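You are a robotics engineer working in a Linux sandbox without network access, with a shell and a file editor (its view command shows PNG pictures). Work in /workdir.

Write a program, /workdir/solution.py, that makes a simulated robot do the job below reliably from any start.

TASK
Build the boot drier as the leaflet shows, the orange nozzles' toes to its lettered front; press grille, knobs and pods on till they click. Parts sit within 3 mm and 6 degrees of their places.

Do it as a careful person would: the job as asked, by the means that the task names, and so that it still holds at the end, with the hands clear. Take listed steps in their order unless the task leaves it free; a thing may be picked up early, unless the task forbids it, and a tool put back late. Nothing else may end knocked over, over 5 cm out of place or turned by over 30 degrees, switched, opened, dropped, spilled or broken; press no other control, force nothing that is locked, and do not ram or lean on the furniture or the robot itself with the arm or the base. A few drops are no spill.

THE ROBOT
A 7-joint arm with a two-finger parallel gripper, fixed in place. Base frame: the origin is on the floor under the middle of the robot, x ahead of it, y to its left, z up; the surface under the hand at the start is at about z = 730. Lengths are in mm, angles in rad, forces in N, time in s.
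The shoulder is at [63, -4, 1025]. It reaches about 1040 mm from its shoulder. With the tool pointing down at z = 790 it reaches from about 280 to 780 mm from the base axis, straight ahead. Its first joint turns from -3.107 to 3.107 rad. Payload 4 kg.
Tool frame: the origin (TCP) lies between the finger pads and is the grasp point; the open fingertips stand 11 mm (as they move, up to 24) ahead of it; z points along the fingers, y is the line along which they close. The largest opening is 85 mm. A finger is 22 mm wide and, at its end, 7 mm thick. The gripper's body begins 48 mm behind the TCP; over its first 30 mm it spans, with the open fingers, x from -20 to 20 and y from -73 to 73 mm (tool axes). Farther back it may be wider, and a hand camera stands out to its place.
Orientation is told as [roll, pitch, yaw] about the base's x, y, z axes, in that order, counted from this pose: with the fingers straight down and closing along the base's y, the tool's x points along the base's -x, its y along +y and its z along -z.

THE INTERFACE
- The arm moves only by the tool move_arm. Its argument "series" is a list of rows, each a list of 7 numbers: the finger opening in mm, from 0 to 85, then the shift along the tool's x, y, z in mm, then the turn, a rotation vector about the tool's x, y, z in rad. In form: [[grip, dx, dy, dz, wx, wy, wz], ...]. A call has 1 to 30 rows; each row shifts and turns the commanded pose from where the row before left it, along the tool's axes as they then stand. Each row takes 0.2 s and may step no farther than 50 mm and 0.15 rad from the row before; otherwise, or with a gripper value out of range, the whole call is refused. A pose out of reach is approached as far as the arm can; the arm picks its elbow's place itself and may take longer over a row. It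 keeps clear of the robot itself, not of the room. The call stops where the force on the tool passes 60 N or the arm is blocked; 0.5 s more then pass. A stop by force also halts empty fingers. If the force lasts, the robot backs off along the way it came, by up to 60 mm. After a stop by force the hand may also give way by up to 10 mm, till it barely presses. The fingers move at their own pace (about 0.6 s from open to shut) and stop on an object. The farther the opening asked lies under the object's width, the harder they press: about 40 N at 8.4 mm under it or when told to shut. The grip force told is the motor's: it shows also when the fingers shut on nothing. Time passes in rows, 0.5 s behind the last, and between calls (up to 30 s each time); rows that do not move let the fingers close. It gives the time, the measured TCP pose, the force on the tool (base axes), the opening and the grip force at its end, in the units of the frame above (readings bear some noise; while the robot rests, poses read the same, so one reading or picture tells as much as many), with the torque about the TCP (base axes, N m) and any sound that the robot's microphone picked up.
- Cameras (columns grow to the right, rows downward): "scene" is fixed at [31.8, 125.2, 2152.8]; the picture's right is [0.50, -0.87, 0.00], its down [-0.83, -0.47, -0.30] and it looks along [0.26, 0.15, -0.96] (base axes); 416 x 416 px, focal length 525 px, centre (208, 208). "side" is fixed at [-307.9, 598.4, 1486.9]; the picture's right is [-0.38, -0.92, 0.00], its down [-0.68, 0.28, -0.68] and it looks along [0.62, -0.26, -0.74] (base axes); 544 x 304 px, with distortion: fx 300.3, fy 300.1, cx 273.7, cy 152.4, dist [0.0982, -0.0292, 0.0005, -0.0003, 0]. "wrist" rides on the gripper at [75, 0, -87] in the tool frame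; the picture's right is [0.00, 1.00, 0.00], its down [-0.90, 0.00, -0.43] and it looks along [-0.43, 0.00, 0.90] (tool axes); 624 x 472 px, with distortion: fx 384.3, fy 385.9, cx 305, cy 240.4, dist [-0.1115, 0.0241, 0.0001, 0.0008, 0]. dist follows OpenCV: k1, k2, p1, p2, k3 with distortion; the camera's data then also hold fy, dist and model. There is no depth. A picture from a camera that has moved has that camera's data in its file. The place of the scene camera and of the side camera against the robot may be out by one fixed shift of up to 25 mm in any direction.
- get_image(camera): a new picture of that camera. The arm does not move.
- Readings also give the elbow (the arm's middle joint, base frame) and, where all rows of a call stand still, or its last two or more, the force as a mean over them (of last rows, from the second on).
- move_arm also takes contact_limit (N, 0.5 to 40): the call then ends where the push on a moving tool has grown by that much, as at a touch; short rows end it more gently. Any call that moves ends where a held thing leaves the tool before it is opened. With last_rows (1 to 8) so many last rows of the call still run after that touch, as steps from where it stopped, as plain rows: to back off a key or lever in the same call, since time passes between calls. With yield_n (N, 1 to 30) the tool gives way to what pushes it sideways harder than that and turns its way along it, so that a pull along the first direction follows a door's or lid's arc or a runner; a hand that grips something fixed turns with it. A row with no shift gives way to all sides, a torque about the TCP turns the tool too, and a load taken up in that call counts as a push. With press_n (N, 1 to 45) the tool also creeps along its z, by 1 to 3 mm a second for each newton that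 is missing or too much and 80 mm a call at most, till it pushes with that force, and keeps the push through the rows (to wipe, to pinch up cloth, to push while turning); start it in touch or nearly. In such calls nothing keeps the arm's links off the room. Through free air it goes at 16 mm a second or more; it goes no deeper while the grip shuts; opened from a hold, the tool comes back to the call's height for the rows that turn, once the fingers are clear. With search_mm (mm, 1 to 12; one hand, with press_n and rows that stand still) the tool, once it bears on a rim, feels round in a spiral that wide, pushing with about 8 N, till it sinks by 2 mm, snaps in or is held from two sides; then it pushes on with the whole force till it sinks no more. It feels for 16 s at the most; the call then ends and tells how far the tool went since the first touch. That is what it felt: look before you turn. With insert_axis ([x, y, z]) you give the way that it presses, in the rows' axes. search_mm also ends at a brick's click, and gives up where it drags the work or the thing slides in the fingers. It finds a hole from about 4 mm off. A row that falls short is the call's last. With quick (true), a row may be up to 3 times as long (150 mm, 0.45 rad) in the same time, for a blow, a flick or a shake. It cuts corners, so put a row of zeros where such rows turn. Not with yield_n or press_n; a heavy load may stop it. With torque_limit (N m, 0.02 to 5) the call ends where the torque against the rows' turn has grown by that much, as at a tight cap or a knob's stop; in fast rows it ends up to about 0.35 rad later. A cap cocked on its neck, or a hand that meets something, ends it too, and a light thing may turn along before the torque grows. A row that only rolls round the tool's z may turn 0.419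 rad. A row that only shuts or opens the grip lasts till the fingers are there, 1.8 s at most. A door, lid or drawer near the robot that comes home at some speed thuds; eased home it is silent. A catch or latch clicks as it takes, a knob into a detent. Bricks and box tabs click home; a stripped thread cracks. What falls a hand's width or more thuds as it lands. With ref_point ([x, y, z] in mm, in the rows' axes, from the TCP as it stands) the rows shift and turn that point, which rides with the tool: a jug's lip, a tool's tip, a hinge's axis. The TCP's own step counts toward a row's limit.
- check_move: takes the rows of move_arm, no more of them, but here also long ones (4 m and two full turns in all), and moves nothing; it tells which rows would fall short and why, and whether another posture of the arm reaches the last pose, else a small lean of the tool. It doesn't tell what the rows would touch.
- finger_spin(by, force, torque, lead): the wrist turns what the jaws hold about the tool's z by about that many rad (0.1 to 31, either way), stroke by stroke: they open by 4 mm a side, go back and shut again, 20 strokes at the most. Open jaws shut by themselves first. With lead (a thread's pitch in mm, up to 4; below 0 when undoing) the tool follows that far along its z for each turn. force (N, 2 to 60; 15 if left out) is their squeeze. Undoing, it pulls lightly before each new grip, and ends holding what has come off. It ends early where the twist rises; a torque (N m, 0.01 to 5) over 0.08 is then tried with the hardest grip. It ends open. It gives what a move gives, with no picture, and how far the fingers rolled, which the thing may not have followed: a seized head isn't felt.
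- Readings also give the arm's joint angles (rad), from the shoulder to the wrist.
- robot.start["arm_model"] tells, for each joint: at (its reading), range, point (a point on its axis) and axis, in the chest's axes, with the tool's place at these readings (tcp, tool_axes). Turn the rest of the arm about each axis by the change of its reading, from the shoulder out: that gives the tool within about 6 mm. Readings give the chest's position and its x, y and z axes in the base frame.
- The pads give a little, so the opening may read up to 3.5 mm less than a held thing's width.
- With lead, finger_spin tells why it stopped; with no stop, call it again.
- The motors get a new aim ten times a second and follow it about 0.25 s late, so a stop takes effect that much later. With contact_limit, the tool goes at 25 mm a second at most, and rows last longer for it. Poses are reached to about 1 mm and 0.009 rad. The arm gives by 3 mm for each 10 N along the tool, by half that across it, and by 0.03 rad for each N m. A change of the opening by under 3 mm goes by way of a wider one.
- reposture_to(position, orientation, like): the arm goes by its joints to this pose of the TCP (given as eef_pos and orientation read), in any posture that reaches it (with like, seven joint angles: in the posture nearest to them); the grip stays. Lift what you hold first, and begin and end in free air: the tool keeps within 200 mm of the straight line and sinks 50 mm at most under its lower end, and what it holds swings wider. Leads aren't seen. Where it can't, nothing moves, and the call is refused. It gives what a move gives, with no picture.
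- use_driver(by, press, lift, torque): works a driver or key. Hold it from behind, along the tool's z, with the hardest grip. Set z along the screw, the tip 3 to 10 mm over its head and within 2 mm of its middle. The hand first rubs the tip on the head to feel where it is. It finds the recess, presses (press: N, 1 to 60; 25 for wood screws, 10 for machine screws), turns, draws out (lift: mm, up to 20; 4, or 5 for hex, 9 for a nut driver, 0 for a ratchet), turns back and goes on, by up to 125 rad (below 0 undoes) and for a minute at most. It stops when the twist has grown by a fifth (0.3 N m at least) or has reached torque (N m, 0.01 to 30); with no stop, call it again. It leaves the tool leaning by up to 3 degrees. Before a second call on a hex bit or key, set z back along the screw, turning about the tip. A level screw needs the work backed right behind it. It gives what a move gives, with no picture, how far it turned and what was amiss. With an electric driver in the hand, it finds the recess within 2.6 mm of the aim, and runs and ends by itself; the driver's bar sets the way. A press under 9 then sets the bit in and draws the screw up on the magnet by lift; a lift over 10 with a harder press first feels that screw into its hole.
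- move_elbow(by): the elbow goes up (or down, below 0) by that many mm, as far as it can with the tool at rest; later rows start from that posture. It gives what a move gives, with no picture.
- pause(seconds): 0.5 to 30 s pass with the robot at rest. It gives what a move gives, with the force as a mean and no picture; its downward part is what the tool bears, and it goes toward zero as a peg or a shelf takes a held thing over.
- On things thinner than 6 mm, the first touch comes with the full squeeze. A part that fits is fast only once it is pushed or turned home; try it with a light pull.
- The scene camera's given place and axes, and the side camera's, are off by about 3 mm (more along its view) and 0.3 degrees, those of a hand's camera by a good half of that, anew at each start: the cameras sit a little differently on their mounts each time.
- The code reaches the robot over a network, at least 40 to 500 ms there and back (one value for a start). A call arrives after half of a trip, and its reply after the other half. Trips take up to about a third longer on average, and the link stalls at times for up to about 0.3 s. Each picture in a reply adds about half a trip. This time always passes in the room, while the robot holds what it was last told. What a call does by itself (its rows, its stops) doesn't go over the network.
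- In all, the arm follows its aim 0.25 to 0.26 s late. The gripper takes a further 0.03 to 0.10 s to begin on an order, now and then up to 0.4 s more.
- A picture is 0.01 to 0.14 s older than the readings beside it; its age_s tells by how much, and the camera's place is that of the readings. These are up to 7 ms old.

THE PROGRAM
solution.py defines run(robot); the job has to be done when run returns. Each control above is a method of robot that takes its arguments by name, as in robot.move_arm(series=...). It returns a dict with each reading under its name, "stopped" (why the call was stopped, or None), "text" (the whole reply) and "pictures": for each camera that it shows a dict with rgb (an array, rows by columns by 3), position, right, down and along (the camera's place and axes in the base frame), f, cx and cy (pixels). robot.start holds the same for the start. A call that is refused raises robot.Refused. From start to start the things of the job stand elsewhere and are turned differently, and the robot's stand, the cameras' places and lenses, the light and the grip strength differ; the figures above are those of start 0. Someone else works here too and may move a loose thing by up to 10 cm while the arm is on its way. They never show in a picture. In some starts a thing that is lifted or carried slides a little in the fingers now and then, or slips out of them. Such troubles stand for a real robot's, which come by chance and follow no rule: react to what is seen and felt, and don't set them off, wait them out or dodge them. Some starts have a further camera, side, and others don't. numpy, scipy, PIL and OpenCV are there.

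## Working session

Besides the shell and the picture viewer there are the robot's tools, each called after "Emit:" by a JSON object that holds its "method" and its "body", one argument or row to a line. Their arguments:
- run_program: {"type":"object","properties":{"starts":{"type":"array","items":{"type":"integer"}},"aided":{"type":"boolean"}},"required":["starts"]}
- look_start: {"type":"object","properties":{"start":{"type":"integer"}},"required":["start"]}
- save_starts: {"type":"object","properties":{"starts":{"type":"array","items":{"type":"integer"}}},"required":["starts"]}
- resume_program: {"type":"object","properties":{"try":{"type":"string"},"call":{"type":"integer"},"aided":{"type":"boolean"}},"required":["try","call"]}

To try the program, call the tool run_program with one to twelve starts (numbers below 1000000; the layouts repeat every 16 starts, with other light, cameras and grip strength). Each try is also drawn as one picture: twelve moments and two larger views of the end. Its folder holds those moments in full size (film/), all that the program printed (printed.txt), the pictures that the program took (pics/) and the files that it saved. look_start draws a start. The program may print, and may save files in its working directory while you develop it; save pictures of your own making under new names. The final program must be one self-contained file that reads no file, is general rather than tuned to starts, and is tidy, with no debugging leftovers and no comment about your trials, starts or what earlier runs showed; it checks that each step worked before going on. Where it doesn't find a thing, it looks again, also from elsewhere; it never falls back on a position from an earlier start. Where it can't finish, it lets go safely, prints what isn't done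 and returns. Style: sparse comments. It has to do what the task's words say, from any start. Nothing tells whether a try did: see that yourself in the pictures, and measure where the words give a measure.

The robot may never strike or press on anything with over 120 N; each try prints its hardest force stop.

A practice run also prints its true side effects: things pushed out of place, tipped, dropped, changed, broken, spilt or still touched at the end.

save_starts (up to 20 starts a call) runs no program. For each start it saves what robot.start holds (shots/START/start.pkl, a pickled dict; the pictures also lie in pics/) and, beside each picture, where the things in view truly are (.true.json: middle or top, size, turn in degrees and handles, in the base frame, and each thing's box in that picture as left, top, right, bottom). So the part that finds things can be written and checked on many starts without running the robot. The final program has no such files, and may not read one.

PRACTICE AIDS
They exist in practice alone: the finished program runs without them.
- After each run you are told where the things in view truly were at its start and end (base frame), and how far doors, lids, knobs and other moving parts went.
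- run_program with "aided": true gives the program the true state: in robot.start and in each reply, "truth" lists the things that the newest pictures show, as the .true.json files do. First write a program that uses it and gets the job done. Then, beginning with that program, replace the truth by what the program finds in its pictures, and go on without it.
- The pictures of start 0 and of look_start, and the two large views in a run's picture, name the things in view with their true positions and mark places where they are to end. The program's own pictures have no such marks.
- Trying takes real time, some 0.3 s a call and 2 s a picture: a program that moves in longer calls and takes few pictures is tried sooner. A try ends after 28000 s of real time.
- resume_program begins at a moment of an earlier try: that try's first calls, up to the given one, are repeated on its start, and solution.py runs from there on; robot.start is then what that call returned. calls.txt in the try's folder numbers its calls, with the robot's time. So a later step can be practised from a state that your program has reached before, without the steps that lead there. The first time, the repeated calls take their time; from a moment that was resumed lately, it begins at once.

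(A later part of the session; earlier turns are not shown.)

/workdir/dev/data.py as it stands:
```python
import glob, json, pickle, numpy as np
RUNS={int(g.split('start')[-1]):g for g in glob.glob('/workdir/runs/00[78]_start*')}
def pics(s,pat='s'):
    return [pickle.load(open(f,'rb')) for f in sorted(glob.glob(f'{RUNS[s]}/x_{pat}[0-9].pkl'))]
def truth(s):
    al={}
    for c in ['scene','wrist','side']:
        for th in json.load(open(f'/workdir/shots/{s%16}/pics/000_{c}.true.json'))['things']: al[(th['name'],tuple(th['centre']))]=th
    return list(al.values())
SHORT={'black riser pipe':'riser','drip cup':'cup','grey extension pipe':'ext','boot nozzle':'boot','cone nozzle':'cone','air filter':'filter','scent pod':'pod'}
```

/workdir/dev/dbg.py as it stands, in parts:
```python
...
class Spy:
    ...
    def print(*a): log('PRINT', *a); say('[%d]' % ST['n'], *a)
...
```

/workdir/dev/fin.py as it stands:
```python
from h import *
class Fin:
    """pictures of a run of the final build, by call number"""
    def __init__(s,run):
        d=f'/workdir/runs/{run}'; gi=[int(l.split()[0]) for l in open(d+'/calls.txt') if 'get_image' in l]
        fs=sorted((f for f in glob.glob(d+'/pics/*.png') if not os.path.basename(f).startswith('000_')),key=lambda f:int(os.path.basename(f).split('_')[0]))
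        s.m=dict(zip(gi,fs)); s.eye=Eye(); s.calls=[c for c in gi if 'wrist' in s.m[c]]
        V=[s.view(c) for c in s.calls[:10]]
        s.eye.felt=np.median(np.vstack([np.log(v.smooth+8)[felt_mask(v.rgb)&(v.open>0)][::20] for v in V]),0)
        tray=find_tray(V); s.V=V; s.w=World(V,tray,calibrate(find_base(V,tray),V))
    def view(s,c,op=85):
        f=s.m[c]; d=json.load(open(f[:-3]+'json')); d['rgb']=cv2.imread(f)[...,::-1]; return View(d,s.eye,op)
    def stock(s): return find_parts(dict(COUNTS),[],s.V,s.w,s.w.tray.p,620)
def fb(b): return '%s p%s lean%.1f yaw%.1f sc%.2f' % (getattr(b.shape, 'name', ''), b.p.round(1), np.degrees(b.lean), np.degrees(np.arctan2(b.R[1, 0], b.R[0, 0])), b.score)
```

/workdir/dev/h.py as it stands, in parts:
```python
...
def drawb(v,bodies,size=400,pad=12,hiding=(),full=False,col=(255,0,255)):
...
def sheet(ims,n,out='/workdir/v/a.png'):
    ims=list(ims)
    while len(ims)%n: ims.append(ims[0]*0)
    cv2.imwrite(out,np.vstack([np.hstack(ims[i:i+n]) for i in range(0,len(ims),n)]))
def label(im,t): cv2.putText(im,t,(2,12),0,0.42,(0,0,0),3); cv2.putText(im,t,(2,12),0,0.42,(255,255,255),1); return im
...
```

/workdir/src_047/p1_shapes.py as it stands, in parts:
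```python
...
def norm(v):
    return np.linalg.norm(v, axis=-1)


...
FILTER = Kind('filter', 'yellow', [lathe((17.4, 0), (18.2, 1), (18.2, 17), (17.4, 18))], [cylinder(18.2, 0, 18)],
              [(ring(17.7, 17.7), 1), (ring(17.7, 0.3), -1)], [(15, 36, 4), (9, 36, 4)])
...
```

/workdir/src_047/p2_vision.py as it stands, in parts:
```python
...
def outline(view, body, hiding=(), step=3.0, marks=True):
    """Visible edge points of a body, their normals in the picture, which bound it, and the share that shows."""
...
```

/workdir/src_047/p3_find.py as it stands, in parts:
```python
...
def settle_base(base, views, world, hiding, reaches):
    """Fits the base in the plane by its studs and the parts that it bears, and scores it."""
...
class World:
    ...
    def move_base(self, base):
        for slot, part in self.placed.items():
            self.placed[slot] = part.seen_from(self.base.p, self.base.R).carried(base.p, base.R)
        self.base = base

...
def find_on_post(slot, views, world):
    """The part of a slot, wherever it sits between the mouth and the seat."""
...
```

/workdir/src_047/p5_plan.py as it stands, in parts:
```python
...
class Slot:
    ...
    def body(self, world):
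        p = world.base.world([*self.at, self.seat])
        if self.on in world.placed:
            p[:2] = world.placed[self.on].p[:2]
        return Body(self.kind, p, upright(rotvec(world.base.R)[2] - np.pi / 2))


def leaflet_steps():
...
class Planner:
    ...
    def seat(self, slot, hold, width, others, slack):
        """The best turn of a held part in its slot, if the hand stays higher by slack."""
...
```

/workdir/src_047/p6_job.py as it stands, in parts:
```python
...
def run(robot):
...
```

```bash
cd /workdir; ls runs/047_start95/film; cat > dev/endsheet.py <<'EOF'
from h import *
import re
ims=[]
for d in sys.argv[1:]:
    d=f'/workdir/runs/{d}'
    fs=sorted(glob.glob(d+'/pics/*_wrist.png'),key=lambda f:int(os.path.basename(f).split('_')[0]))[-10:]
    best=None
    for f in fs:
        im=cv2.imread(f); m=(im[...,2].astype(int)-im[...,0]>110)&(im[...,2].astype(int)-im[...,1]>60)
        if m.sum()<300: continue
        ys,xs=np.nonzero(m); off=abs(np.median(xs)-312)+abs(np.median(ys)-270)
        if best is None or off<best[0]: best=(off,im)
    ims.append(label(cv2.resize(best[1][::-1,::-1],(468,354),interpolation=cv2.INTER_AREA),d.split('/')[-1]))
sheet(ims,4)
EOF
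cd dev && python endsheet.py $(cd ../runs; ls -d 047_*)
```

```text
00_0s.png
01_44s.png
02_107s.png
03_174s.png
04_278s.png
05_465s.png
06_715s.png
07_885s.png
08_1093s.png
09_1354s.png
10_1664s.png
11_2013s.png
```

View /workdir/v/a.png

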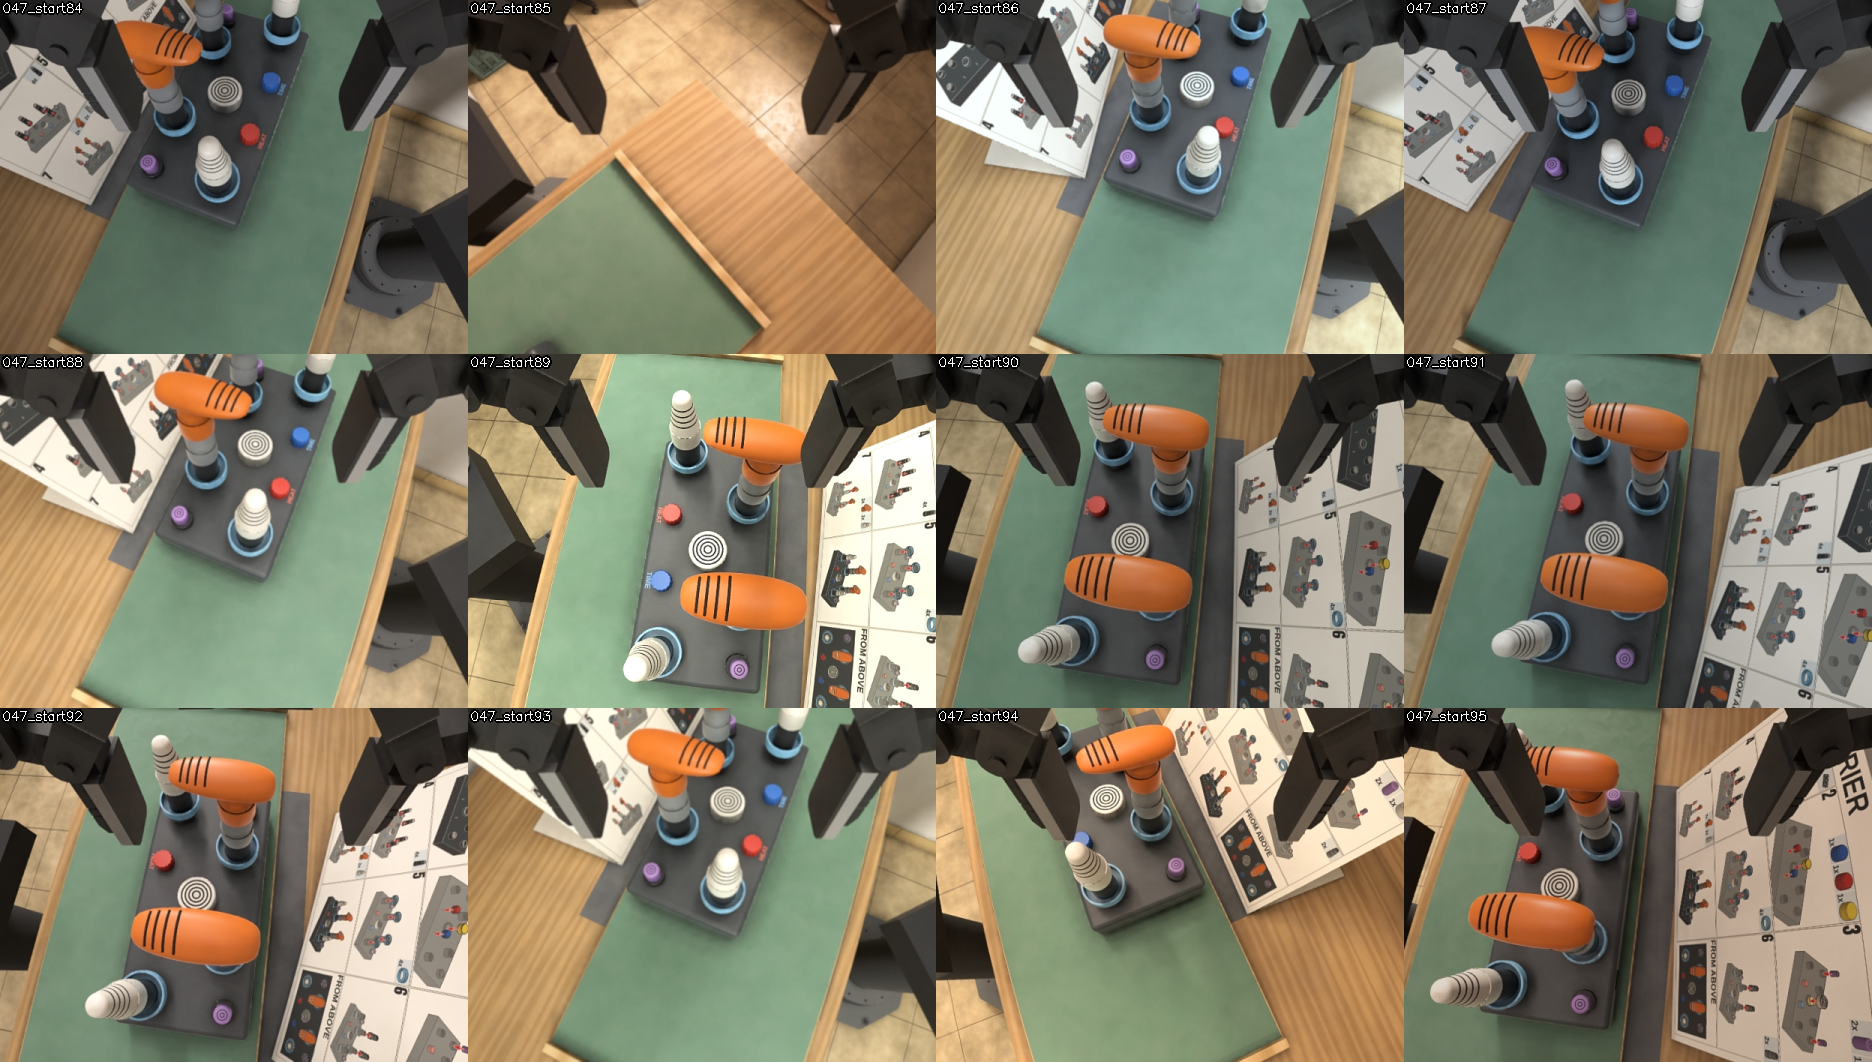

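```bash
cd /workdir && cat > dev/endcheck.py <<'EOF'
from fin import *
from multiprocessing import Pool
def one(run):
    F=Fin(run); w=F.w; steps=leaflet_steps(); V=[F.view(c) for c in F.calls[-10:]]
    for s in steps: w.placed[s]=s.body(w)
    w.move_base(settle_base(w.base,V,w,(),(5,3,2)))
    out,ims=[],[]
    for s in steps[:2]+steps[3:6]:
        p=find_on_post(s,V,w); seat=s.body(w); d=p.p-seat.p
        out.append('%s xy%.1f z%+.1f sc%.2f'%(s.label,norm(d[:2]),d[2],p.score))
        v=max(V,key=lambda v:outline(v,seat,[b for k,b in w.placed.items() if k is not s and k.kind is not FILTER]+[w.base])[3])
        ims.append(label(drawb(v,[seat],110,10),run[-2:] if not ims else ''))
    return run+' '+' | '.join(out),ims
if __name__=='__main__':
    R=Pool(4).map(one,sys.argv[1:])
    for t,_ in R: print(t)
    sheet([i for _,ims in R for i in ims],15)
EOF
cd dev && python endcheck.py $(cd ../runs; ls -d 047_*)
```

```text
047_start84 blue knob xy0.5 z-1.4 sc0.91 | red knob xy0.6 z-1.4 sc0.97 | left pod xy0.9 z-0.7 sc0.80 | right pod xy0.6 z-1.2 sc0.82 | grille xy0.5 z+0.7 sc0.87
047_start85 blue knob xy0.2 z-0.3 sc0.76 | red knob xy0.1 z-0.1 sc0.51 | left pod xy0.3 z-0.0 sc0.99 | right pod xy0.5 z-0.5 sc1.00 | grille xy0.4 z+1.5 sc0.69
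047_start86 blue knob xy0.0 z-0.7 sc0.78 | red knob xy0.4 z-0.8 sc1.00 | left pod xy0.6 z-0.7 sc1.00 | right pod xy0.7 z-0.9 sc1.00 | grille xy0.3 z+0.3 sc0.85
047_start87 blue knob xy0.8 z-0.2 sc0.93 | red knob xy0.9 z-0.8 sc1.00 | left pod xy1.0 z-0.6 sc0.84 | right pod xy0.2 z-0.3 sc0.83 | grille xy0.3 z+1.0 sc0.90
047_start88 blue knob xy1.5 z-1.0 sc0.76 | red knob xy1.1 z-0.9 sc1.00 | left pod xy0.6 z-1.1 sc1.00 | right pod xy1.4 z-0.9 sc1.00 | grille xy1.2 z+0.3 sc0.88
047_start89 blue knob xy0.6 z-0.8 sc0.80 | red knob xy0.6 z-0.8 sc1.00 | left pod xy0.4 z-0.4 sc1.00 | right pod xy0.4 z-0.8 sc1.00 | grille xy0.3 z+0.3 sc0.88
047_start90 blue knob xy0.3 z-0.8 sc0.62 | red knob xy0.2 z-0.6 sc1.00 | left pod xy0.3 z-0.5 sc1.00 | right pod xy0.5 z-0.7 sc1.00 | grille xy0.2 z+0.7 sc0.78
047_start91 blue knob xy0.4 z-0.8 sc0.65 | red knob xy0.3 z-1.0 sc1.00 | left pod xy0.4 z-1.0 sc1.00 | right pod xy0.4 z-0.1 sc1.00 | grille xy0.5 z+0.4 sc0.78
047_start92 blue knob xy0.5 z-0.7 sc0.59 | red knob xy0.4 z-0.7 sc1.00 | left pod xy0.2 z-1.1 sc1.00 | right pod xy0.2 z-0.9 sc1.00 | grille xy0.4 z+0.4 sc0.76
047_start93 blue knob xy0.6 z-0.7 sc0.83 | red knob xy0.2 z-0.5 sc1.00 | left pod xy0.3 z-1.0 sc1.00 | right pod xy0.2 z-0.7 sc0.98 | grille xy0.3 z+0.5 sc0.86
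047_start94 blue knob xy0.3 z-1.3 sc0.79 | red knob xy0.4 z+0.8 sc0.70 | left pod xy0.6 z-0.8 sc1.00 | right pod xy0.6 z-1.1 sc1.00 | grille xy0.3 z-0.0 sc0.84
047_start95 blue knob xy0.9 z-0.9 sc0.65 | red knob xy0.5 z-0.7 sc0.97 | left pod xy0.2 z-0.8 sc1.00 | right pod xy0.7 z-0.9 sc1.00 | grille xy0.7 z+0.6 sc0.63
```

View /workdir/v/a.png

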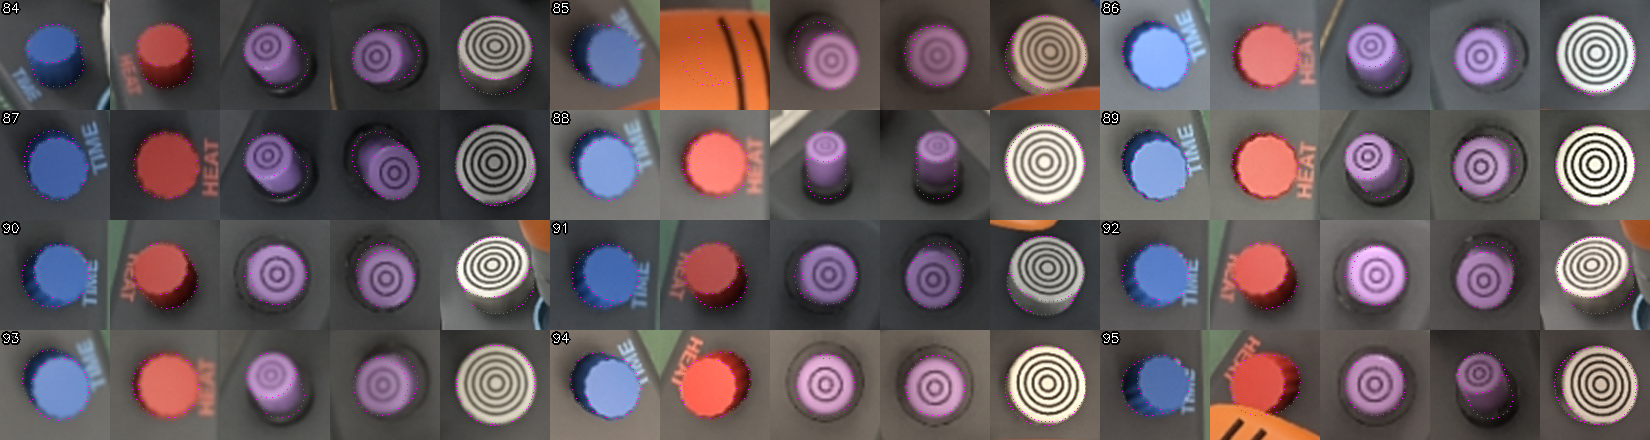

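```bash
cd /workdir; cmp solution.py dev/final_047.py && echo same; python - <<'EOF'
import glob,os
from PIL import Image
fs=sorted(glob.glob('/workdir/runs/047_start85/pics/*_wrist.png'),key=lambda f:int(os.path.basename(f).split('_')[0]))[-10:]
im=Image.new('RGB',(416*3,315*2))
for i,k in enumerate((1,2,3,6,7,8)): im.paste(Image.open(fs[k]).resize((416,315)),(416*(i%3),315*(i//3)))
im.save('/workdir/v/a.png')
EOF
```

```text
same
```

View /workdir/v/a.png

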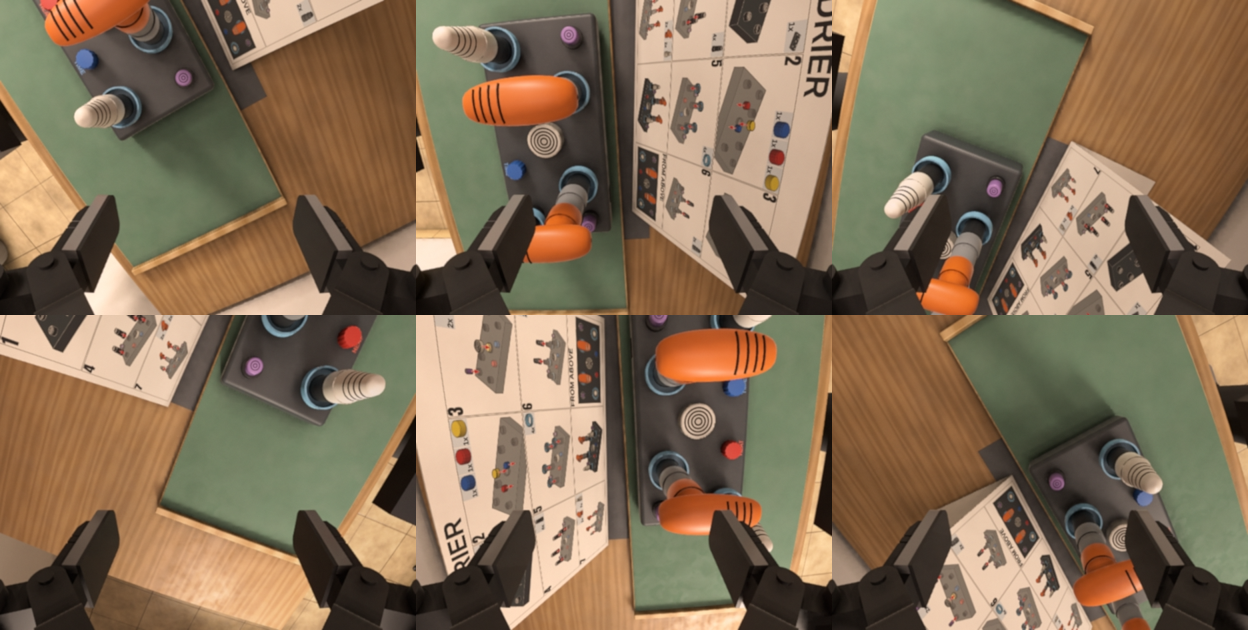

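Emit:
{"method": "run_program", "body": {
  "starts": [96,97,98,99,108,109,110,111,112,113,114,115]
}}

```text
start 96: the program ran to its end; ended at 967 s after 609 calls; force stops 0; side effects: none; picture: runs/048_start96/film.png
truly, at the start (base frame, mm): black riser pipe middle [256.0, 576.0, 789.0], turned 63.0 degrees; drip cup middle [117.0, 449.0, 750.0], turned -45.0 degrees; black riser pipe middle [202.0, 408.0, 789.0], turned -126.0 degrees; drip cup middle [18.0, 548.0, 750.0], turned -45.0 degrees; grey extension pipe middle [249.0, 686.0, 779.0], turned -45.0 degrees; boot nozzle middle [103.0, 642.0, 775.0], turned -45.0 degrees; cone nozzle middle [190.0, 622.0, 783.0], turned -45.0 degrees; black riser pipe middle [663.0, 304.0, 789.0], turned -65.0 degrees; drip cup middle [403.0, 110.0, 750.0], turned -11.0 degrees; black riser pipe middle [762.0, 298.0, 777.0], turned -171.0 degrees; drip cup middle [532.0, 62.0, 750.0], turned -115.0 degrees; grey extension pipe middle [370.0, 291.0, 779.0], turned -100.0 degrees; boot nozzle middle [650.0, 96.0, 775.0], turned -45.0 degrees; cone nozzle middle [629.0, 183.0, 783.0], turned -45.0 degrees; air filter middle [175.0, 513.0, 751.0], turned -45.0 degrees; scent pod middle [260.0, 348.0, 758.0], turned -124.0 degrees
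truly, at the end (base frame, mm): black riser pipe middle [511.0, 405.0, 844.0], turned -109.0 degrees; drip cup middle [511.0, 406.0, 831.0], turned 112.0 degrees; black riser pipe middle [412.0, 504.0, 844.0], turned 31.0 degrees; drip cup middle [492.0, 293.0, 831.0], turned 82.0 degrees; grey extension pipe middle [510.0, 406.0, 909.0], turned 158.0 degrees; boot nozzle middle [405.0, 496.0, 960.0], turned -45.0 degrees; cone nozzle middle [492.0, 294.0, 913.0], turned 67.0 degrees; black riser pipe middle [301.0, 485.0, 844.0], turned 136.0 degrees; drip cup middle [411.0, 504.0, 831.0], turned 7.0 degrees; black riser pipe middle [492.0, 294.0, 844.0], turned -59.0 degrees; drip cup middle [301.0, 484.0, 831.0], turned 117.0 degrees; grey extension pipe middle [413.0, 504.0, 909.0], turned 117.0 degrees; boot nozzle middle [502.0, 398.0, 960.0], turned -45.0 degrees; cone nozzle middle [301.0, 485.0, 913.0], turned 173.0 degrees; air filter middle [428.0, 421.0, 806.0], turned 5.0 degrees; scent pod middle [364.0, 562.0, 813.0], turned 71.0 degrees
filter: the fingers missed the filter
The boot drier is built.

start 97: the program ran to its end; ended at 1027 s after 566 calls; force stops 0; side effects: none; picture: runs/048_start97/film.png
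truly, at the start (base frame, mm): black riser pipe middle [199.0, 661.0, 789.0], turned 50.0 degrees; drip cup middle [97.0, 455.0, 750.0], turned -63.0 degrees; black riser pipe middle [129.0, 806.0, 789.0], turned -45.0 degrees; drip cup middle [-53.0, 619.0, 750.0], turned -45.0 degrees; grey extension pipe middle [178.0, 757.0, 779.0], turned -45.0 degrees; boot nozzle middle [32.0, 713.0, 775.0], turned -45.0 degrees; cone nozzle middle [120.0, 692.0, 783.0], turned -45.0 degrees; black riser pipe middle [334.0, 308.0, 789.0], turned 133.0 degrees; drip cup middle [402.0, 134.0, 750.0], turned 64.0 degrees; black riser pipe middle [751.0, 315.0, 777.0], turned -180.0 degrees; drip cup middle [569.0, 26.0, 738.0], turned 178.0 degrees; grey extension pipe middle [607.0, 327.0, 779.0], turned 0.0 degrees; boot nozzle middle [582.0, 148.0, 775.0], turned 47.0 degrees; cone nozzle middle [494.0, 296.0, 783.0], turned -35.0 degrees; air filter middle [10.0, 471.0, 747.0], turned -23.0 degrees; scent pod middle [194.0, 445.0, 758.0], turned -40.0 degrees
truly, at the end (base frame, mm): black riser pipe middle [440.0, 476.0, 844.0], turned -124.0 degrees; drip cup middle [342.0, 575.0, 831.0], turned 102.0 degrees; black riser pipe middle [230.0, 555.0, 844.0], turned -157.0 degrees; drip cup middle [230.0, 555.0, 831.0], turned 127.0 degrees; grey extension pipe middle [441.0, 476.0, 909.0], turned 52.0 degrees; boot nozzle middle [333.0, 566.0, 960.0], turned -45.0 degrees; cone nozzle middle [421.0, 365.0, 913.0], turned 68.0 degrees; black riser pipe middle [342.0, 575.0, 844.0], turned 28.0 degrees; drip cup middle [440.0, 477.0, 831.0], turned -47.0 degrees; black riser pipe middle [421.0, 365.0, 844.0], turned -67.0 degrees; drip cup middle [421.0, 364.0, 831.0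], turned -24.0 degrees; grey extension pipe middle [342.0, 574.0, 909.0], turned -120.0 degrees; boot nozzle middle [433.0, 468.0, 960.0], turned -45.0 degrees; cone nozzle middle [230.0, 555.0, 913.0], turned -148.0 degrees; air filter middle [357.0, 492.0, 806.0], turned -175.0 degrees; scent pod middle [293.0, 633.0, 813.0], turned -160.0 degrees
The boot drier is built.

start 98: the program ran to its end; ended at 1056 s after 603 calls; force stops 0; side effects: none; picture: runs/048_start98/film.png
truly, at the start (base frame, mm): black riser pipe middle [290.0, 573.0, 789.0], turned -40.0 degrees; drip cup middle [176.0, 342.0, 750.0], turned 161.0 degrees; black riser pipe middle [235.0, 700.0, 789.0], turned -45.0 degrees; drip cup middle [53.0, 513.0, 750.0], turned -45.0 degrees; grey extension pipe middle [276.0, 390.0, 779.0], turned 138.0 degrees; boot nozzle middle [138.0, 607.0, 775.0], turned -45.0 degrees; cone nozzle middle [226.0, 586.0, 783.0], turned -45.0 degrees; black riser pipe middle [530.0, 86.0, 789.0], turned 115.0 degrees; drip cup middle [648.0, -95.0, 738.0], turned 127.0 degrees; black riser pipe middle [504.0, 6.0, 789.0], turned -170.0 degrees; drip cup middle [561.0, 164.0, 750.0], turned -140.0 degrees; grey extension pipe middle [452.0, 100.0, 779.0], turned 98.0 degrees; boot nozzle middle [714.0, 160.0, 775.0], turned -49.0 degrees; cone nozzle middle [634.0, 203.0, 783.0], turned -173.0 degrees; air filter middle [266.0, 305.0, 751.0], turned 106.0 degrees; scent pod middle [146.0, 407.0, 758.0], turned 136.0 degrees
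truly, at the end (base frame, mm): black riser pipe middle [448.0, 469.0, 844.0], turned -152.0 degrees; drip cup middle [546.0, 371.0, 831.0], turned -11.0 degrees; black riser pipe middle [527.0, 259.0, 844.0], turned 23.0 degrees; drip cup middle [336.0, 449.0, 831.0], turned 127.0 degrees; grey extension pipe middle [447.0, 469.0, 909.0], turned -125.0 degrees; boot nozzle middle [538.0, 362.0, 960.0], turned -45.0 degrees; cone nozzle middle [526.0, 259.0, 913.0], turned 68.0 degrees; black riser pipe middle [546.0, 370.0, 844.0], turned -28.0 degrees; drip cup middle [526.0, 259.0, 831.0], turned -60.0 degrees; black riser pipe middle [336.0, 449.0, 844.0], turned -72.0 degrees; drip cup middle [448.0, 469.0, 831.0], turned -177.0 degrees; grey extension pipe middle [546.0, 371.0, 909.0], turned 1.0 degrees; boot nozzle middle [439.0, 461.0, 960.0], turned -45.0 degrees; cone nozzle middle [337.0, 449.0, 913.0], turned 59.0 degrees; air filter middle [464.0, 386.0, 806.0], turned -119.0 degrees; scent pod middle [605.0, 322.0, 813.0], turned 102.0 degrees
right pod: the fingers missed the pod
The boot drier is built.

start 99: the program ran to its end; ended at 1219 s after 644 calls; force stops 0; side effects: none; picture: runs/048_start99/film.png
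truly, at the start (base frame, mm): black riser pipe middle [590.0, 242.0, 789.0], turned -22.0 degrees; drip cup middle [350.0, 235.0, 750.0], turned -90.0 degrees; black riser pipe middle [611.0, 379.0, 789.0], turned -90.0 degrees; drip cup middle [350.0, 375.0, 750.0], turned -90.0 degrees; grey extension pipe middle [405.0, 75.0, 779.0], turned 110.0 degrees; boot nozzle middle [477.0, 382.0, 775.0], turned -90.0 degrees; cone nozzle middle [524.0, 305.0, 783.0], turned -90.0 degrees; black riser pipe middle [655.0, -266.0, 789.0], turned -122.0 degrees; drip cup middle [323.0, -17.0, 750.0], turned 93.0 degrees; black riser pipe middle [308.0, -313.0, 789.0], turned -103.0 degrees; drip cup middle [350.0, -385.0, 750.0], turned -90.0 degrees; grey extension pipe middle [722.0, -371.0, 749.0], turned 93.0 degrees; boot nozzle middle [493.0, -460.0, 763.0], turned 145.0 degrees; cone nozzle middle [533.0, -310.0, 783.0], turned -33.0 degrees; air filter middle [337.0, 61.0, 751.0], turned -4.0 degrees; scent pod middle [289.0, 92.0, 746.0], turned -131.0 degrees
truly, at the end (base frame, mm): black riser pipe middle [598.0, 65.0, 844.0], turned -104.0 degrees; drip cup middle [598.0, -74.0, 831.0], turned 53.0 degrees; black riser pipe middle [505.0, 130.0, 844.0], turned 52.0 degrees; drip cup middle [505.0, 129.0, 831.0], turned 83.0 degrees; grey extension pipe middle [599.0, 65.0, 909.0], turned -122.0 degrees; boot nozzle middle [587.0, 64.0, 960.0], turned -90.0 degrees; cone nozzle middle [506.0, -139.0, 913.0], turned 37.0 degrees; black riser pipe middle [598.0, -74.0, 844.0], turned -99.0 degrees; drip cup middle [598.0, 64.0, 831.0], turned -20.0 degrees; black riser pipe middle [505.0, -139.0, 844.0], turned 130.0 degrees; drip cup middle [505.0, -139.0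, 831.0], turned 97.0 degrees; grey extension pipe middle [598.0, -74.0, 909.0], turned -9.0 degrees; boot nozzle middle [586.0, -75.0, 960.0], turned -90.0 degrees; cone nozzle middle [505.0, 130.0, 913.0], turned -160.0 degrees; air filter middle [551.0, -4.0, 806.0], turned 34.0 degrees; scent pod middle [605.0, 140.0, 813.0], turned 86.0 degrees
The boot drier is built.

start 108: the program ran to its end; ended at 844 s after 561 calls; force stops 0; side effects: none; picture: runs/048_start108/film.png
truly, at the start (base frame, mm): black riser pipe middle [633.0, 335.0, 789.0], turned 146.0 degrees; drip cup middle [353.0, 39.0, 750.0], turned 3.0 degrees; black riser pipe middle [611.0, 479.0, 789.0], turned -90.0 degrees; drip cup middle [378.0, 253.0, 750.0], turned 93.0 degrees; grey extension pipe middle [611.0, 409.0, 779.0], turned -90.0 degrees; boot nozzle middle [477.0, 482.0, 775.0], turned -90.0 degrees; cone nozzle middle [524.0, 405.0, 783.0], turned -90.0 degrees; black riser pipe middle [628.0, -157.0, 789.0], turned -165.0 degrees; drip cup middle [305.0, -189.0, 750.0], turned -114.0 degrees; black riser pipe middle [584.0, -256.0, 789.0], turned 88.0 degrees; drip cup middle [493.0, -288.0, 750.0], turned -80.0 degrees; grey extension pipe middle [341.0, -35.0, 779.0], turned -59.0 degrees; boot nozzle middle [465.0, -386.0, 763.0], turned -62.0 degrees; cone nozzle middle [524.0, -215.0, 783.0], turned -90.0 degrees; air filter middle [416.0, 329.0, 751.0], turned 135.0 degrees; scent pod middle [348.0, 114.0, 758.0], turned -176.0 degrees
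truly, at the end (base frame, mm): black riser pipe middle [598.0, 165.0, 844.0], turned -94.0 degrees; drip cup middle [598.0, 164.0, 831.0], turned -140.0 degrees; black riser pipe middle [505.0, -39.0, 844.0], turned -67.0 degrees; drip cup middle [598.0, 25.0, 831.0], turned -110.0 degrees; grey extension pipe middle [597.0, 25.0, 909.0], turned 85.0 degrees; boot nozzle middle [587.0, 165.0, 960.0], turned -90.0 degrees; cone nozzle middle [505.0, -39.0, 913.0], turned 22.0 degrees; black riser pipe middle [598.0, 25.0, 844.0], turned -158.0 degrees; drip cup middle [506.0, 229.0, 831.0], turned -151.0 degrees; black riser pipe middle [505.0, 230.0, 844.0], turned -53.0 degrees; drip cup middle [505.0, -39.0, 831.0], turned 93.0 degrees; grey extension pipe middle [598.0, 165.0, 909.0], turned 151.0 degrees; boot nozzle middle [585.0, 24.0, 960.0], turned -90.0 degrees; cone nozzle middle [506.0, 229.0, 913.0], turned 128.0 degrees; air filter middle [550.0, 96.0, 806.0], turned 135.0 degrees; scent pod middle [605.0, 240.0, 813.0], turned 79.0 degrees
The boot drier is built.

start 109: the program ran to its end; ended at 1097 s after 623 calls; force stops 0; side effects: none; picture: runs/048_start109/film.png
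truly, at the start (base frame, mm): black riser pipe middle [310.0, 613.0, 789.0], turned 60.0 degrees; drip cup middle [180.0, 427.0, 750.0], turned -141.0 degrees; black riser pipe middle [199.0, 735.0, 789.0], turned -45.0 degrees; drip cup middle [18.0, 548.0, 750.0], turned -45.0 degrees; grey extension pipe middle [257.0, 407.0, 779.0], turned -140.0 degrees; boot nozzle middle [103.0, 642.0, 775.0], turned -45.0 degrees; cone nozzle middle [190.0, 622.0, 783.0], turned -45.0 degrees; black riser pipe middle [467.0, 65.0, 789.0], turned 131.0 degrees; drip cup middle [550.0, 216.0, 750.0], turned -154.0 degrees; black riser pipe middle [820.0, 235.0, 777.0], turned -28.0 degrees; drip cup middle [544.0, 38.0, 750.0], turned 81.0 degrees; grey extension pipe middle [646.0, 93.0, 779.0], turned -38.0 degrees; boot nozzle middle [732.0, 153.0, 775.0], turned 144.0 degrees; cone nozzle middle [688.0, 214.0, 783.0], turned 33.0 degrees; air filter middle [219.0, 524.0, 751.0], turned -163.0 degrees; scent pod middle [275.0, 576.0, 758.0], turned 124.0 degrees
truly, at the end (base frame, mm): black riser pipe middle [413.0, 504.0, 844.0], turned -129.0 degrees; drip cup middle [512.0, 406.0, 831.0], turned 61.0 degrees; black riser pipe middle [301.0, 484.0, 844.0], turned -173.0 degrees; drip cup middle [491.0, 294.0, 831.0], turned 83.0 degrees; grey extension pipe middle [413.0, 505.0, 909.0], turned -43.0 degrees; boot nozzle middle [404.0, 496.0, 960.0], turned -45.0 degrees; cone nozzle middle [301.0, 484.0, 913.0], turned 112.0 degrees; black riser pipe middle [511.0, 406.0, 844.0], turned 37.0 degrees; drip cup middle [414.0, 504.0, 831.0], turned 168.0 degrees; black riser pipe middle [491.0, 294.0, 844.0], turned 70.0 degrees; drip cup middle [301.0, 484.0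, 831.0], turned -41.0 degrees; grey extension pipe middle [511.0, 406.0, 909.0], turned -136.0 degrees; boot nozzle middle [503.0, 398.0, 960.0], turned -45.0 degrees; cone nozzle middle [492.0, 293.0, 913.0], turned -154.0 degrees; air filter middle [428.0, 421.0, 806.0], turned -80.0 degrees; scent pod middle [364.0, 562.0, 813.0], turned -123.0 degrees
solution.py:418: RuntimeWarning: Mean of empty slice.
  return points[keep], normals[keep], bounds[keep], keep.mean()
  ret = ret.dtype.type(ret / rcount)
solution.py:518: RuntimeWarning: Mean of empty slice.
  total += share * (filled * np.clip(contrast / 0.3, 0, 1) * view.shows(uv)).mean(1)
  ret = um.true_divide(
The boot drier is built.

start 110: the program ran to its end; ended at 1058 s after 644 calls; force stops 0; side effects: none; picture: runs/048_start110/film.png
truly, at the start (base frame, mm): black riser pipe middle [611.0, 239.0, 789.0], turned -90.0 degrees; drip cup middle [340.0, 50.0, 750.0], turned -1.0 degrees; black riser pipe middle [611.0, 379.0, 789.0], turned -90.0 degrees; drip cup middle [325.0, 127.0, 750.0], turned 94.0 degrees; grey extension pipe middle [611.0, 309.0, 779.0], turned -90.0 degrees; boot nozzle middle [477.0, 382.0, 775.0], turned -90.0 degrees; cone nozzle middle [524.0, 305.0, 783.0], turned -90.0 degrees; black riser pipe middle [422.0, -31.0, 789.0], turned -109.0 degrees; drip cup middle [382.0, -166.0, 750.0], turned 28.0 degrees; black riser pipe middle [394.0, -482.0, 777.0], turned -167.0 degrees; drip cup middle [309.0, -476.0, 738.0], turned -90.0 degrees; grey extension pipe middle [464.0, -314.0, 779.0], turned 116.0 degrees; boot nozzle middle [573.0, -469.0, 763.0], turned 106.0 degrees; cone nozzle middle [547.0, -322.0, 783.0], turned 63.0 degrees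; air filter middle [425.0, 171.0, 751.0], turned 77.0 degrees; scent pod middle [542.0, 252.0, 758.0], turned -163.0 degrees
truly, at the end (base frame, mm): black riser pipe middle [598.0, -75.0, 844.0], turned 98.0 degrees; drip cup middle [598.0, 65.0, 831.0], turned -173.0 degrees; black riser pipe middle [505.0, 130.0, 844.0], turned 67.0 degrees; drip cup middle [504.0, 130.0, 831.0], turned -4.0 degrees; grey extension pipe middle [598.0, 65.0, 909.0], turned 52.0 degrees; boot nozzle middle [586.0, 65.0, 960.0], turned -90.0 degrees; cone nozzle middle [505.0, 129.0, 913.0], turned 68.0 degrees; black riser pipe middle [598.0, 65.0, 844.0], turned 153.0 degrees; drip cup middle [598.0, -75.0, 831.0], turned -129.0 degrees; black riser pipe middle [505.0, -139.0, 844.0], turned 36.0 degrees; drip cup middle [505.0, -138.0, 831.0], turned 112.0 degrees; grey extension pipe middle [598.0, -74.0, 909.0], turned 18.0 degrees; boot nozzle middle [586.0, -75.0, 960.0], turned -91.0 degrees; cone nozzle middle [506.0, -139.0, 913.0], turned -110.0 degrees; air filter middle [550.0, -6.0, 806.0], turned 107.0 degrees; scent pod middle [605.0, 140.0, 813.0], turned 151.0 degrees
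blue knob: it slipped out of the fingers
red knob: the fingers missed the red knob
The boot drier is built.

start 111: the program ran to its end; ended at 1516 s after 816 calls; force stops 0; side effects: none; picture: runs/048_start111/film.png
truly, at the start (base frame, mm): black riser pipe middle [585.0, 319.0, 789.0], turned -134.0 degrees; drip cup middle [304.0, 57.0, 750.0], turned 136.0 degrees; black riser pipe middle [561.0, 479.0, 789.0], turned -90.0 degrees; drip cup middle [300.0, 475.0, 750.0], turned -90.0 degrees; grey extension pipe middle [561.0, 409.0, 779.0], turned -90.0 degrees; boot nozzle middle [427.0, 482.0, 775.0], turned -90.0 degrees; cone nozzle middle [477.0, 307.0, 783.0], turned 89.0 degrees; black riser pipe middle [691.0, -252.0, 748.0], turned 93.0 degrees; drip cup middle [278.0, -101.0, 750.0], turned -119.0 degrees; black riser pipe middle [529.0, -370.0, 777.0], turned 97.0 degrees; drip cup middle [328.0, -300.0, 750.0], turned 96.0 degrees; grey extension pipe middle [645.0, -171.0, 767.0], turned -86.0 degrees; boot nozzle middle [450.0, -371.0, 763.0], turned 168.0 degrees; cone nozzle middle [474.0, -215.0, 783.0], turned -90.0 degrees; air filter middle [285.0, 210.0, 751.0], turned -22.0 degrees; scent pod middle [352.0, 313.0, 758.0], turned 91.0 degrees
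truly, at the end (base frame, mm): black riser pipe middle [549.0, 165.0, 844.0], turned -9.0 degrees; drip cup middle [549.0, 165.0, 831.0], turned 8.0 degrees; black riser pipe middle [548.0, 26.0, 844.0], turned 83.0 degrees; drip cup middle [455.0, 231.0, 831.0], turned 82.0 degrees; grey extension pipe middle [548.0, 25.0, 909.0], turned 52.0 degrees; boot nozzle middle [536.0, 165.0, 960.0], turned -90.0 degrees; cone nozzle middle [456.0, 230.0, 913.0], turned -69.0 degrees; black riser pipe middle [455.0, -39.0, 844.0], turned -127.0 degrees; drip cup middle [548.0, 27.0, 831.0], turned 23.0 degrees; black riser pipe middle [456.0, 230.0, 844.0], turned -27.0 degrees; drip cup middle [455.0, -39.0, 831.0], turned -28.0 degrees; grey extension pipe middle [549.0, 166.0, 909.0], turned 135.0 degrees; boot nozzle middle [536.0, 25.0, 960.0], turned -90.0 degrees; cone nozzle middle [455.0, -39.0, 913.0], turned 98.0 degrees; air filter middle [499.0, 95.0, 806.0], turned -59.0 degrees; scent pod middle [555.0, 240.0, 813.0], turned 38.0 degrees
left pod: it slipped out of the fingers
left pod: stopped in row 1: the held thing left the tool; the commanded pose is now the measured one
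front right cup: it slipped out of the fingers
The boot drier is built.

start 112: the program ran to its end; ended at 997 s after 590 calls; force stops 0; side effects: none; picture: runs/048_start112/film.png
truly, at the start (base frame, mm): black riser pipe middle [256.0, 576.0, 789.0], turned 63.0 degrees; drip cup middle [117.0, 449.0, 750.0], turned -45.0 degrees; black riser pipe middle [202.0, 408.0, 789.0], turned -126.0 degrees; drip cup middle [18.0, 548.0, 750.0], turned -45.0 degrees; grey extension pipe middle [249.0, 686.0, 779.0], turned -45.0 degrees; boot nozzle middle [103.0, 642.0, 775.0], turned -45.0 degrees; cone nozzle middle [190.0, 622.0, 783.0], turned -45.0 degrees; black riser pipe middle [663.0, 304.0, 789.0], turned -65.0 degrees; drip cup middle [403.0, 110.0, 750.0], turned -11.0 degrees; black riser pipe middle [762.0, 298.0, 777.0], turned -171.0 degrees; drip cup middle [532.0, 62.0, 750.0], turned -115.0 degrees; grey extension pipe middle [370.0, 291.0, 779.0], turned -100.0 degrees; boot nozzle middle [650.0, 96.0, 775.0], turned -45.0 degrees; cone nozzle middle [629.0, 183.0, 783.0], turned -45.0 degrees; air filter middle [175.0, 513.0, 751.0], turned -45.0 degrees; scent pod middle [260.0, 348.0, 758.0], turned -124.0 degrees
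truly, at the end (base frame, mm): black riser pipe middle [511.0, 405.0, 844.0], turned -124.0 degrees; drip cup middle [511.0, 405.0, 831.0], turned 113.0 degrees; black riser pipe middle [413.0, 504.0, 844.0], turned 62.0 degrees; drip cup middle [492.0, 293.0, 831.0], turned 83.0 degrees; grey extension pipe middle [511.0, 405.0, 909.0], turned -71.0 degrees; boot nozzle middle [502.0, 396.0, 960.0], turned -45.0 degrees; cone nozzle middle [301.0, 485.0, 913.0], turned 112.0 degrees; black riser pipe middle [301.0, 484.0, 844.0], turned 138.0 degrees; drip cup middle [414.0, 504.0, 831.0], turned 10.0 degrees; black riser pipe middle [492.0, 293.0, 844.0], turned -59.0 degrees; drip cup middle [302.0, 484.0, 831.0], turned 117.0 degrees; grey extension pipe middle [413.0, 504.0, 909.0], turned 117.0 degrees; boot nozzle middle [405.0, 495.0, 960.0], turned -45.0 degrees; cone nozzle middle [493.0, 293.0, 913.0], turned 128.0 degrees; air filter middle [429.0, 421.0, 806.0], turned 30.0 degrees; scent pod middle [364.0, 562.0, 813.0], turned 116.0 degrees
right extension: the extension is not where it was
The boot drier is built.

start 113: the program ran to its end; ended at 1044 s after 585 calls; force stops 0; side effects: none; picture: runs/048_start113/film.png
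truly, at the start (base frame, mm): black riser pipe middle [199.0, 661.0, 789.0], turned 50.0 degrees; drip cup middle [97.0, 455.0, 750.0], turned -63.0 degrees; black riser pipe middle [129.0, 806.0, 789.0], turned -45.0 degrees; drip cup middle [-53.0, 619.0, 750.0], turned -45.0 degrees; grey extension pipe middle [178.0, 757.0, 779.0], turned -45.0 degrees; boot nozzle middle [32.0, 713.0, 775.0], turned -45.0 degrees; cone nozzle middle [120.0, 692.0, 783.0], turned -45.0 degrees; black riser pipe middle [334.0, 308.0, 789.0], turned 133.0 degrees; drip cup middle [402.0, 134.0, 750.0], turned 64.0 degrees; black riser pipe middle [751.0, 315.0, 777.0], turned -180.0 degrees; drip cup middle [569.0, 26.0, 738.0], turned 178.0 degrees; grey extension pipe middle [607.0, 327.0, 779.0], turned 0.0 degrees; boot nozzle middle [582.0, 148.0, 775.0], turned 47.0 degrees; cone nozzle middle [494.0, 296.0, 783.0], turned -35.0 degrees; air filter middle [10.0, 471.0, 747.0], turned -23.0 degrees; scent pod middle [194.0, 445.0, 758.0], turned -40.0 degrees
truly, at the end (base frame, mm): black riser pipe middle [440.0, 476.0, 844.0], turned -123.0 degrees; drip cup middle [343.0, 575.0, 831.0], turned 103.0 degrees; black riser pipe middle [230.0, 556.0, 844.0], turned -158.0 degrees; drip cup middle [230.0, 556.0, 831.0], turned 127.0 degrees; grey extension pipe middle [441.0, 476.0, 909.0], turned 52.0 degrees; boot nozzle middle [334.0, 567.0, 960.0], turned -45.0 degrees; cone nozzle middle [420.0, 365.0, 913.0], turned 68.0 degrees; black riser pipe middle [342.0, 575.0, 844.0], turned -2.0 degrees; drip cup middle [440.0, 476.0, 831.0], turned -48.0 degrees; black riser pipe middle [421.0, 365.0, 844.0], turned -67.0 degrees; drip cup middle [420.0, 366.0, 831.0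], turned -24.0 degrees; grey extension pipe middle [342.0, 575.0, 909.0], turned -120.0 degrees; boot nozzle middle [432.0, 469.0, 960.0], turned -46.0 degrees; cone nozzle middle [229.0, 556.0, 913.0], turned -148.0 degrees; air filter middle [358.0, 492.0, 806.0], turned 163.0 degrees; scent pod middle [293.0, 633.0, 813.0], turned -130.0 degrees
solution.py:418: RuntimeWarning: Mean of empty slice.
  return points[keep], normals[keep], bounds[keep], keep.mean()
  ret = ret.dtype.type(ret / rcount)
solution.py:518: RuntimeWarning: Mean of empty slice.
  total += share * (filled * np.clip(contrast / 0.3, 0, 1) * view.shows(uv)).mean(1)
  ret = um.true_divide(
The boot drier is built.

start 114: the program ran to its end; ended at 937 s after 568 calls; force stops 0; side effects: none; picture: runs/048_start114/film.png
truly, at the start (base frame, mm): black riser pipe middle [290.0, 573.0, 789.0], turned -40.0 degrees; drip cup middle [176.0, 342.0, 750.0], turned 161.0 degrees; black riser pipe middle [235.0, 700.0, 789.0], turned -45.0 degrees; drip cup middle [53.0, 513.0, 750.0], turned -45.0 degrees; grey extension pipe middle [276.0, 390.0, 779.0], turned 138.0 degrees; boot nozzle middle [138.0, 607.0, 775.0], turned -45.0 degrees; cone nozzle middle [226.0, 586.0, 783.0], turned -45.0 degrees; black riser pipe middle [530.0, 86.0, 789.0], turned 115.0 degrees; drip cup middle [648.0, -95.0, 738.0], turned 127.0 degrees; black riser pipe middle [504.0, 6.0, 789.0], turned -170.0 degrees; drip cup middle [561.0, 164.0, 750.0], turned -140.0 degrees; grey extension pipe middle [452.0, 100.0, 779.0], turned 98.0 degrees; boot nozzle middle [714.0, 160.0, 775.0], turned -49.0 degrees; cone nozzle middle [634.0, 203.0, 783.0], turned -173.0 degrees; air filter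 middle [266.0, 305.0, 751.0], turned 106.0 degrees; scent pod middle [146.0, 407.0, 758.0], turned 136.0 degrees
truly, at the end (base frame, mm): black riser pipe middle [448.0, 468.0, 844.0], turned 121.0 degrees; drip cup middle [547.0, 371.0, 831.0], turned -9.0 degrees; black riser pipe middle [527.0, 259.0, 844.0], turned 7.0 degrees; drip cup middle [337.0, 449.0, 831.0], turned 127.0 degrees; grey extension pipe middle [448.0, 468.0, 909.0], turned -125.0 degrees; boot nozzle middle [538.0, 361.0, 960.0], turned -45.0 degrees; cone nozzle middle [527.0, 259.0, 913.0], turned 68.0 degrees; black riser pipe middle [547.0, 370.0, 844.0], turned -29.0 degrees; drip cup middle [526.0, 259.0, 831.0], turned -75.0 degrees; black riser pipe middle [336.0, 449.0, 844.0], turned -86.0 degrees; drip cup middle [448.0, 469.0, 831.0], turned -177.0 degrees; grey extension pipe middle [547.0, 369.0, 909.0], turned -45.0 degrees; boot nozzle middle [439.0, 460.0, 960.0], turned -46.0 degrees; cone nozzle middle [337.0, 449.0, 913.0], turned 55.0 degrees; air filter middle [462.0, 385.0, 806.0], turned 122.0 degrees; scent pod middle [605.0, 322.0, 813.0], turned -58.0 degrees
The boot drier is built.

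start 115: the program ran to its end; ended at 1343 s after 839 calls; force stops 2, the hardest at 60 N; side effects: none; picture: runs/048_start115/film.png
truly, at the start (base frame, mm): black riser pipe middle [590.0, 242.0, 789.0], turned -22.0 degrees; drip cup middle [350.0, 235.0, 750.0], turned -90.0 degrees; black riser pipe middle [611.0, 379.0, 789.0], turned -90.0 degrees; drip cup middle [350.0, 375.0, 750.0], turned -90.0 degrees; grey extension pipe middle [405.0, 75.0, 779.0], turned 110.0 degrees; boot nozzle middle [477.0, 382.0, 775.0], turned -90.0 degrees; cone nozzle middle [524.0, 305.0, 783.0], turned -90.0 degrees; black riser pipe middle [655.0, -266.0, 789.0], turned -122.0 degrees; drip cup middle [323.0, -17.0, 750.0], turned 93.0 degrees; black riser pipe middle [308.0, -313.0, 789.0], turned -103.0 degrees; drip cup middle [350.0, -385.0, 750.0], turned -90.0 degrees; grey extension pipe middle [722.0, -371.0, 749.0], turned 93.0 degrees; boot nozzle middle [493.0, -460.0, 763.0], turned 145.0 degrees; cone nozzle middle [533.0, -310.0, 783.0], turned -33.0 degrees; air filter middle [337.0, 61.0, 751.0], turned -4.0 degrees; scent pod middle [289.0, 92.0, 746.0], turned -131.0 degrees
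truly, at the end (base frame, mm): black riser pipe middle [598.0, 65.0, 844.0], turned 150.0 degrees; drip cup middle [599.0, -74.0, 831.0], turned 52.0 degrees; black riser pipe middle [505.0, 130.0, 844.0], turned 52.0 degrees; drip cup middle [506.0, -141.0, 831.0], turned 46.0 degrees; grey extension pipe middle [599.0, 65.0, 909.0], turned -93.0 degrees; boot nozzle middle [477.0, 382.0, 775.0], turned -90.0 degrees; cone nozzle middle [524.0, 305.0, 783.0], turned -90.0 degrees; black riser pipe middle [598.0, -74.0, 844.0], turned -96.0 degrees; drip cup middle [598.0, 65.0, 831.0], turned -19.0 degrees; black riser pipe middle [505.0, -140.0, 844.0], turned 130.0 degrees; drip cup middle [506.0, 130.0, 831.0], turned -83.0 degrees; grey extension pipe middle [415.0, -312.0, 761.0], turned -26.0 degrees; boot nozzle middle [493.0, -460.0, 763.0], turned 145.0 degrees; cone nozzle middle [533.0, -310.0, 783.0], turned -33.0 degrees; air filter middle [551.0, -5.0, 806.0], turned 33.0 degrees; scent pod middle [605.0, 140.0, 813.0], turned 89.0 degrees
right extension: stopped in row 12: the arm was blocked (hand on something outside); the commanded pose is now the measured one
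right extension: stopped in row 12: the arm was blocked; the commanded pose is now the measured one
right extension: stopped in row 11: the force on the tool passed its limit at 60 N (the readings are from after the stop); the commanded pose is now the measured one
right extension: stopped in row 12: the arm was blocked (hand on something outside); the commanded pose is now the measured one
right extension: stopped in row 12: the arm was blocked (hand on something outside); the commanded pose is now the measured one
right extension: stopped in row 12: the arm was blocked (hand on something outside); the commanded pose is now the measured one
right extension: stopped in row 12: the arm was blocked (hand on something outside); the commanded pose is now the measured one
right extension: stopped in row 11: the force on the tool passed its limit at 60 N (the readings are from after the stop); the commanded pose is now the measured one
right extension: stopped in row 12: the arm was blocked (hand on something outside); the commanded pose is now the measured one
right extension: stopped in row 12: the arm was blocked (hand on something outside); the commanded pose is now the measured one
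Stopped: too many setbacks
Not done: right extension, left cone, right cone, left boot, right boot.
```

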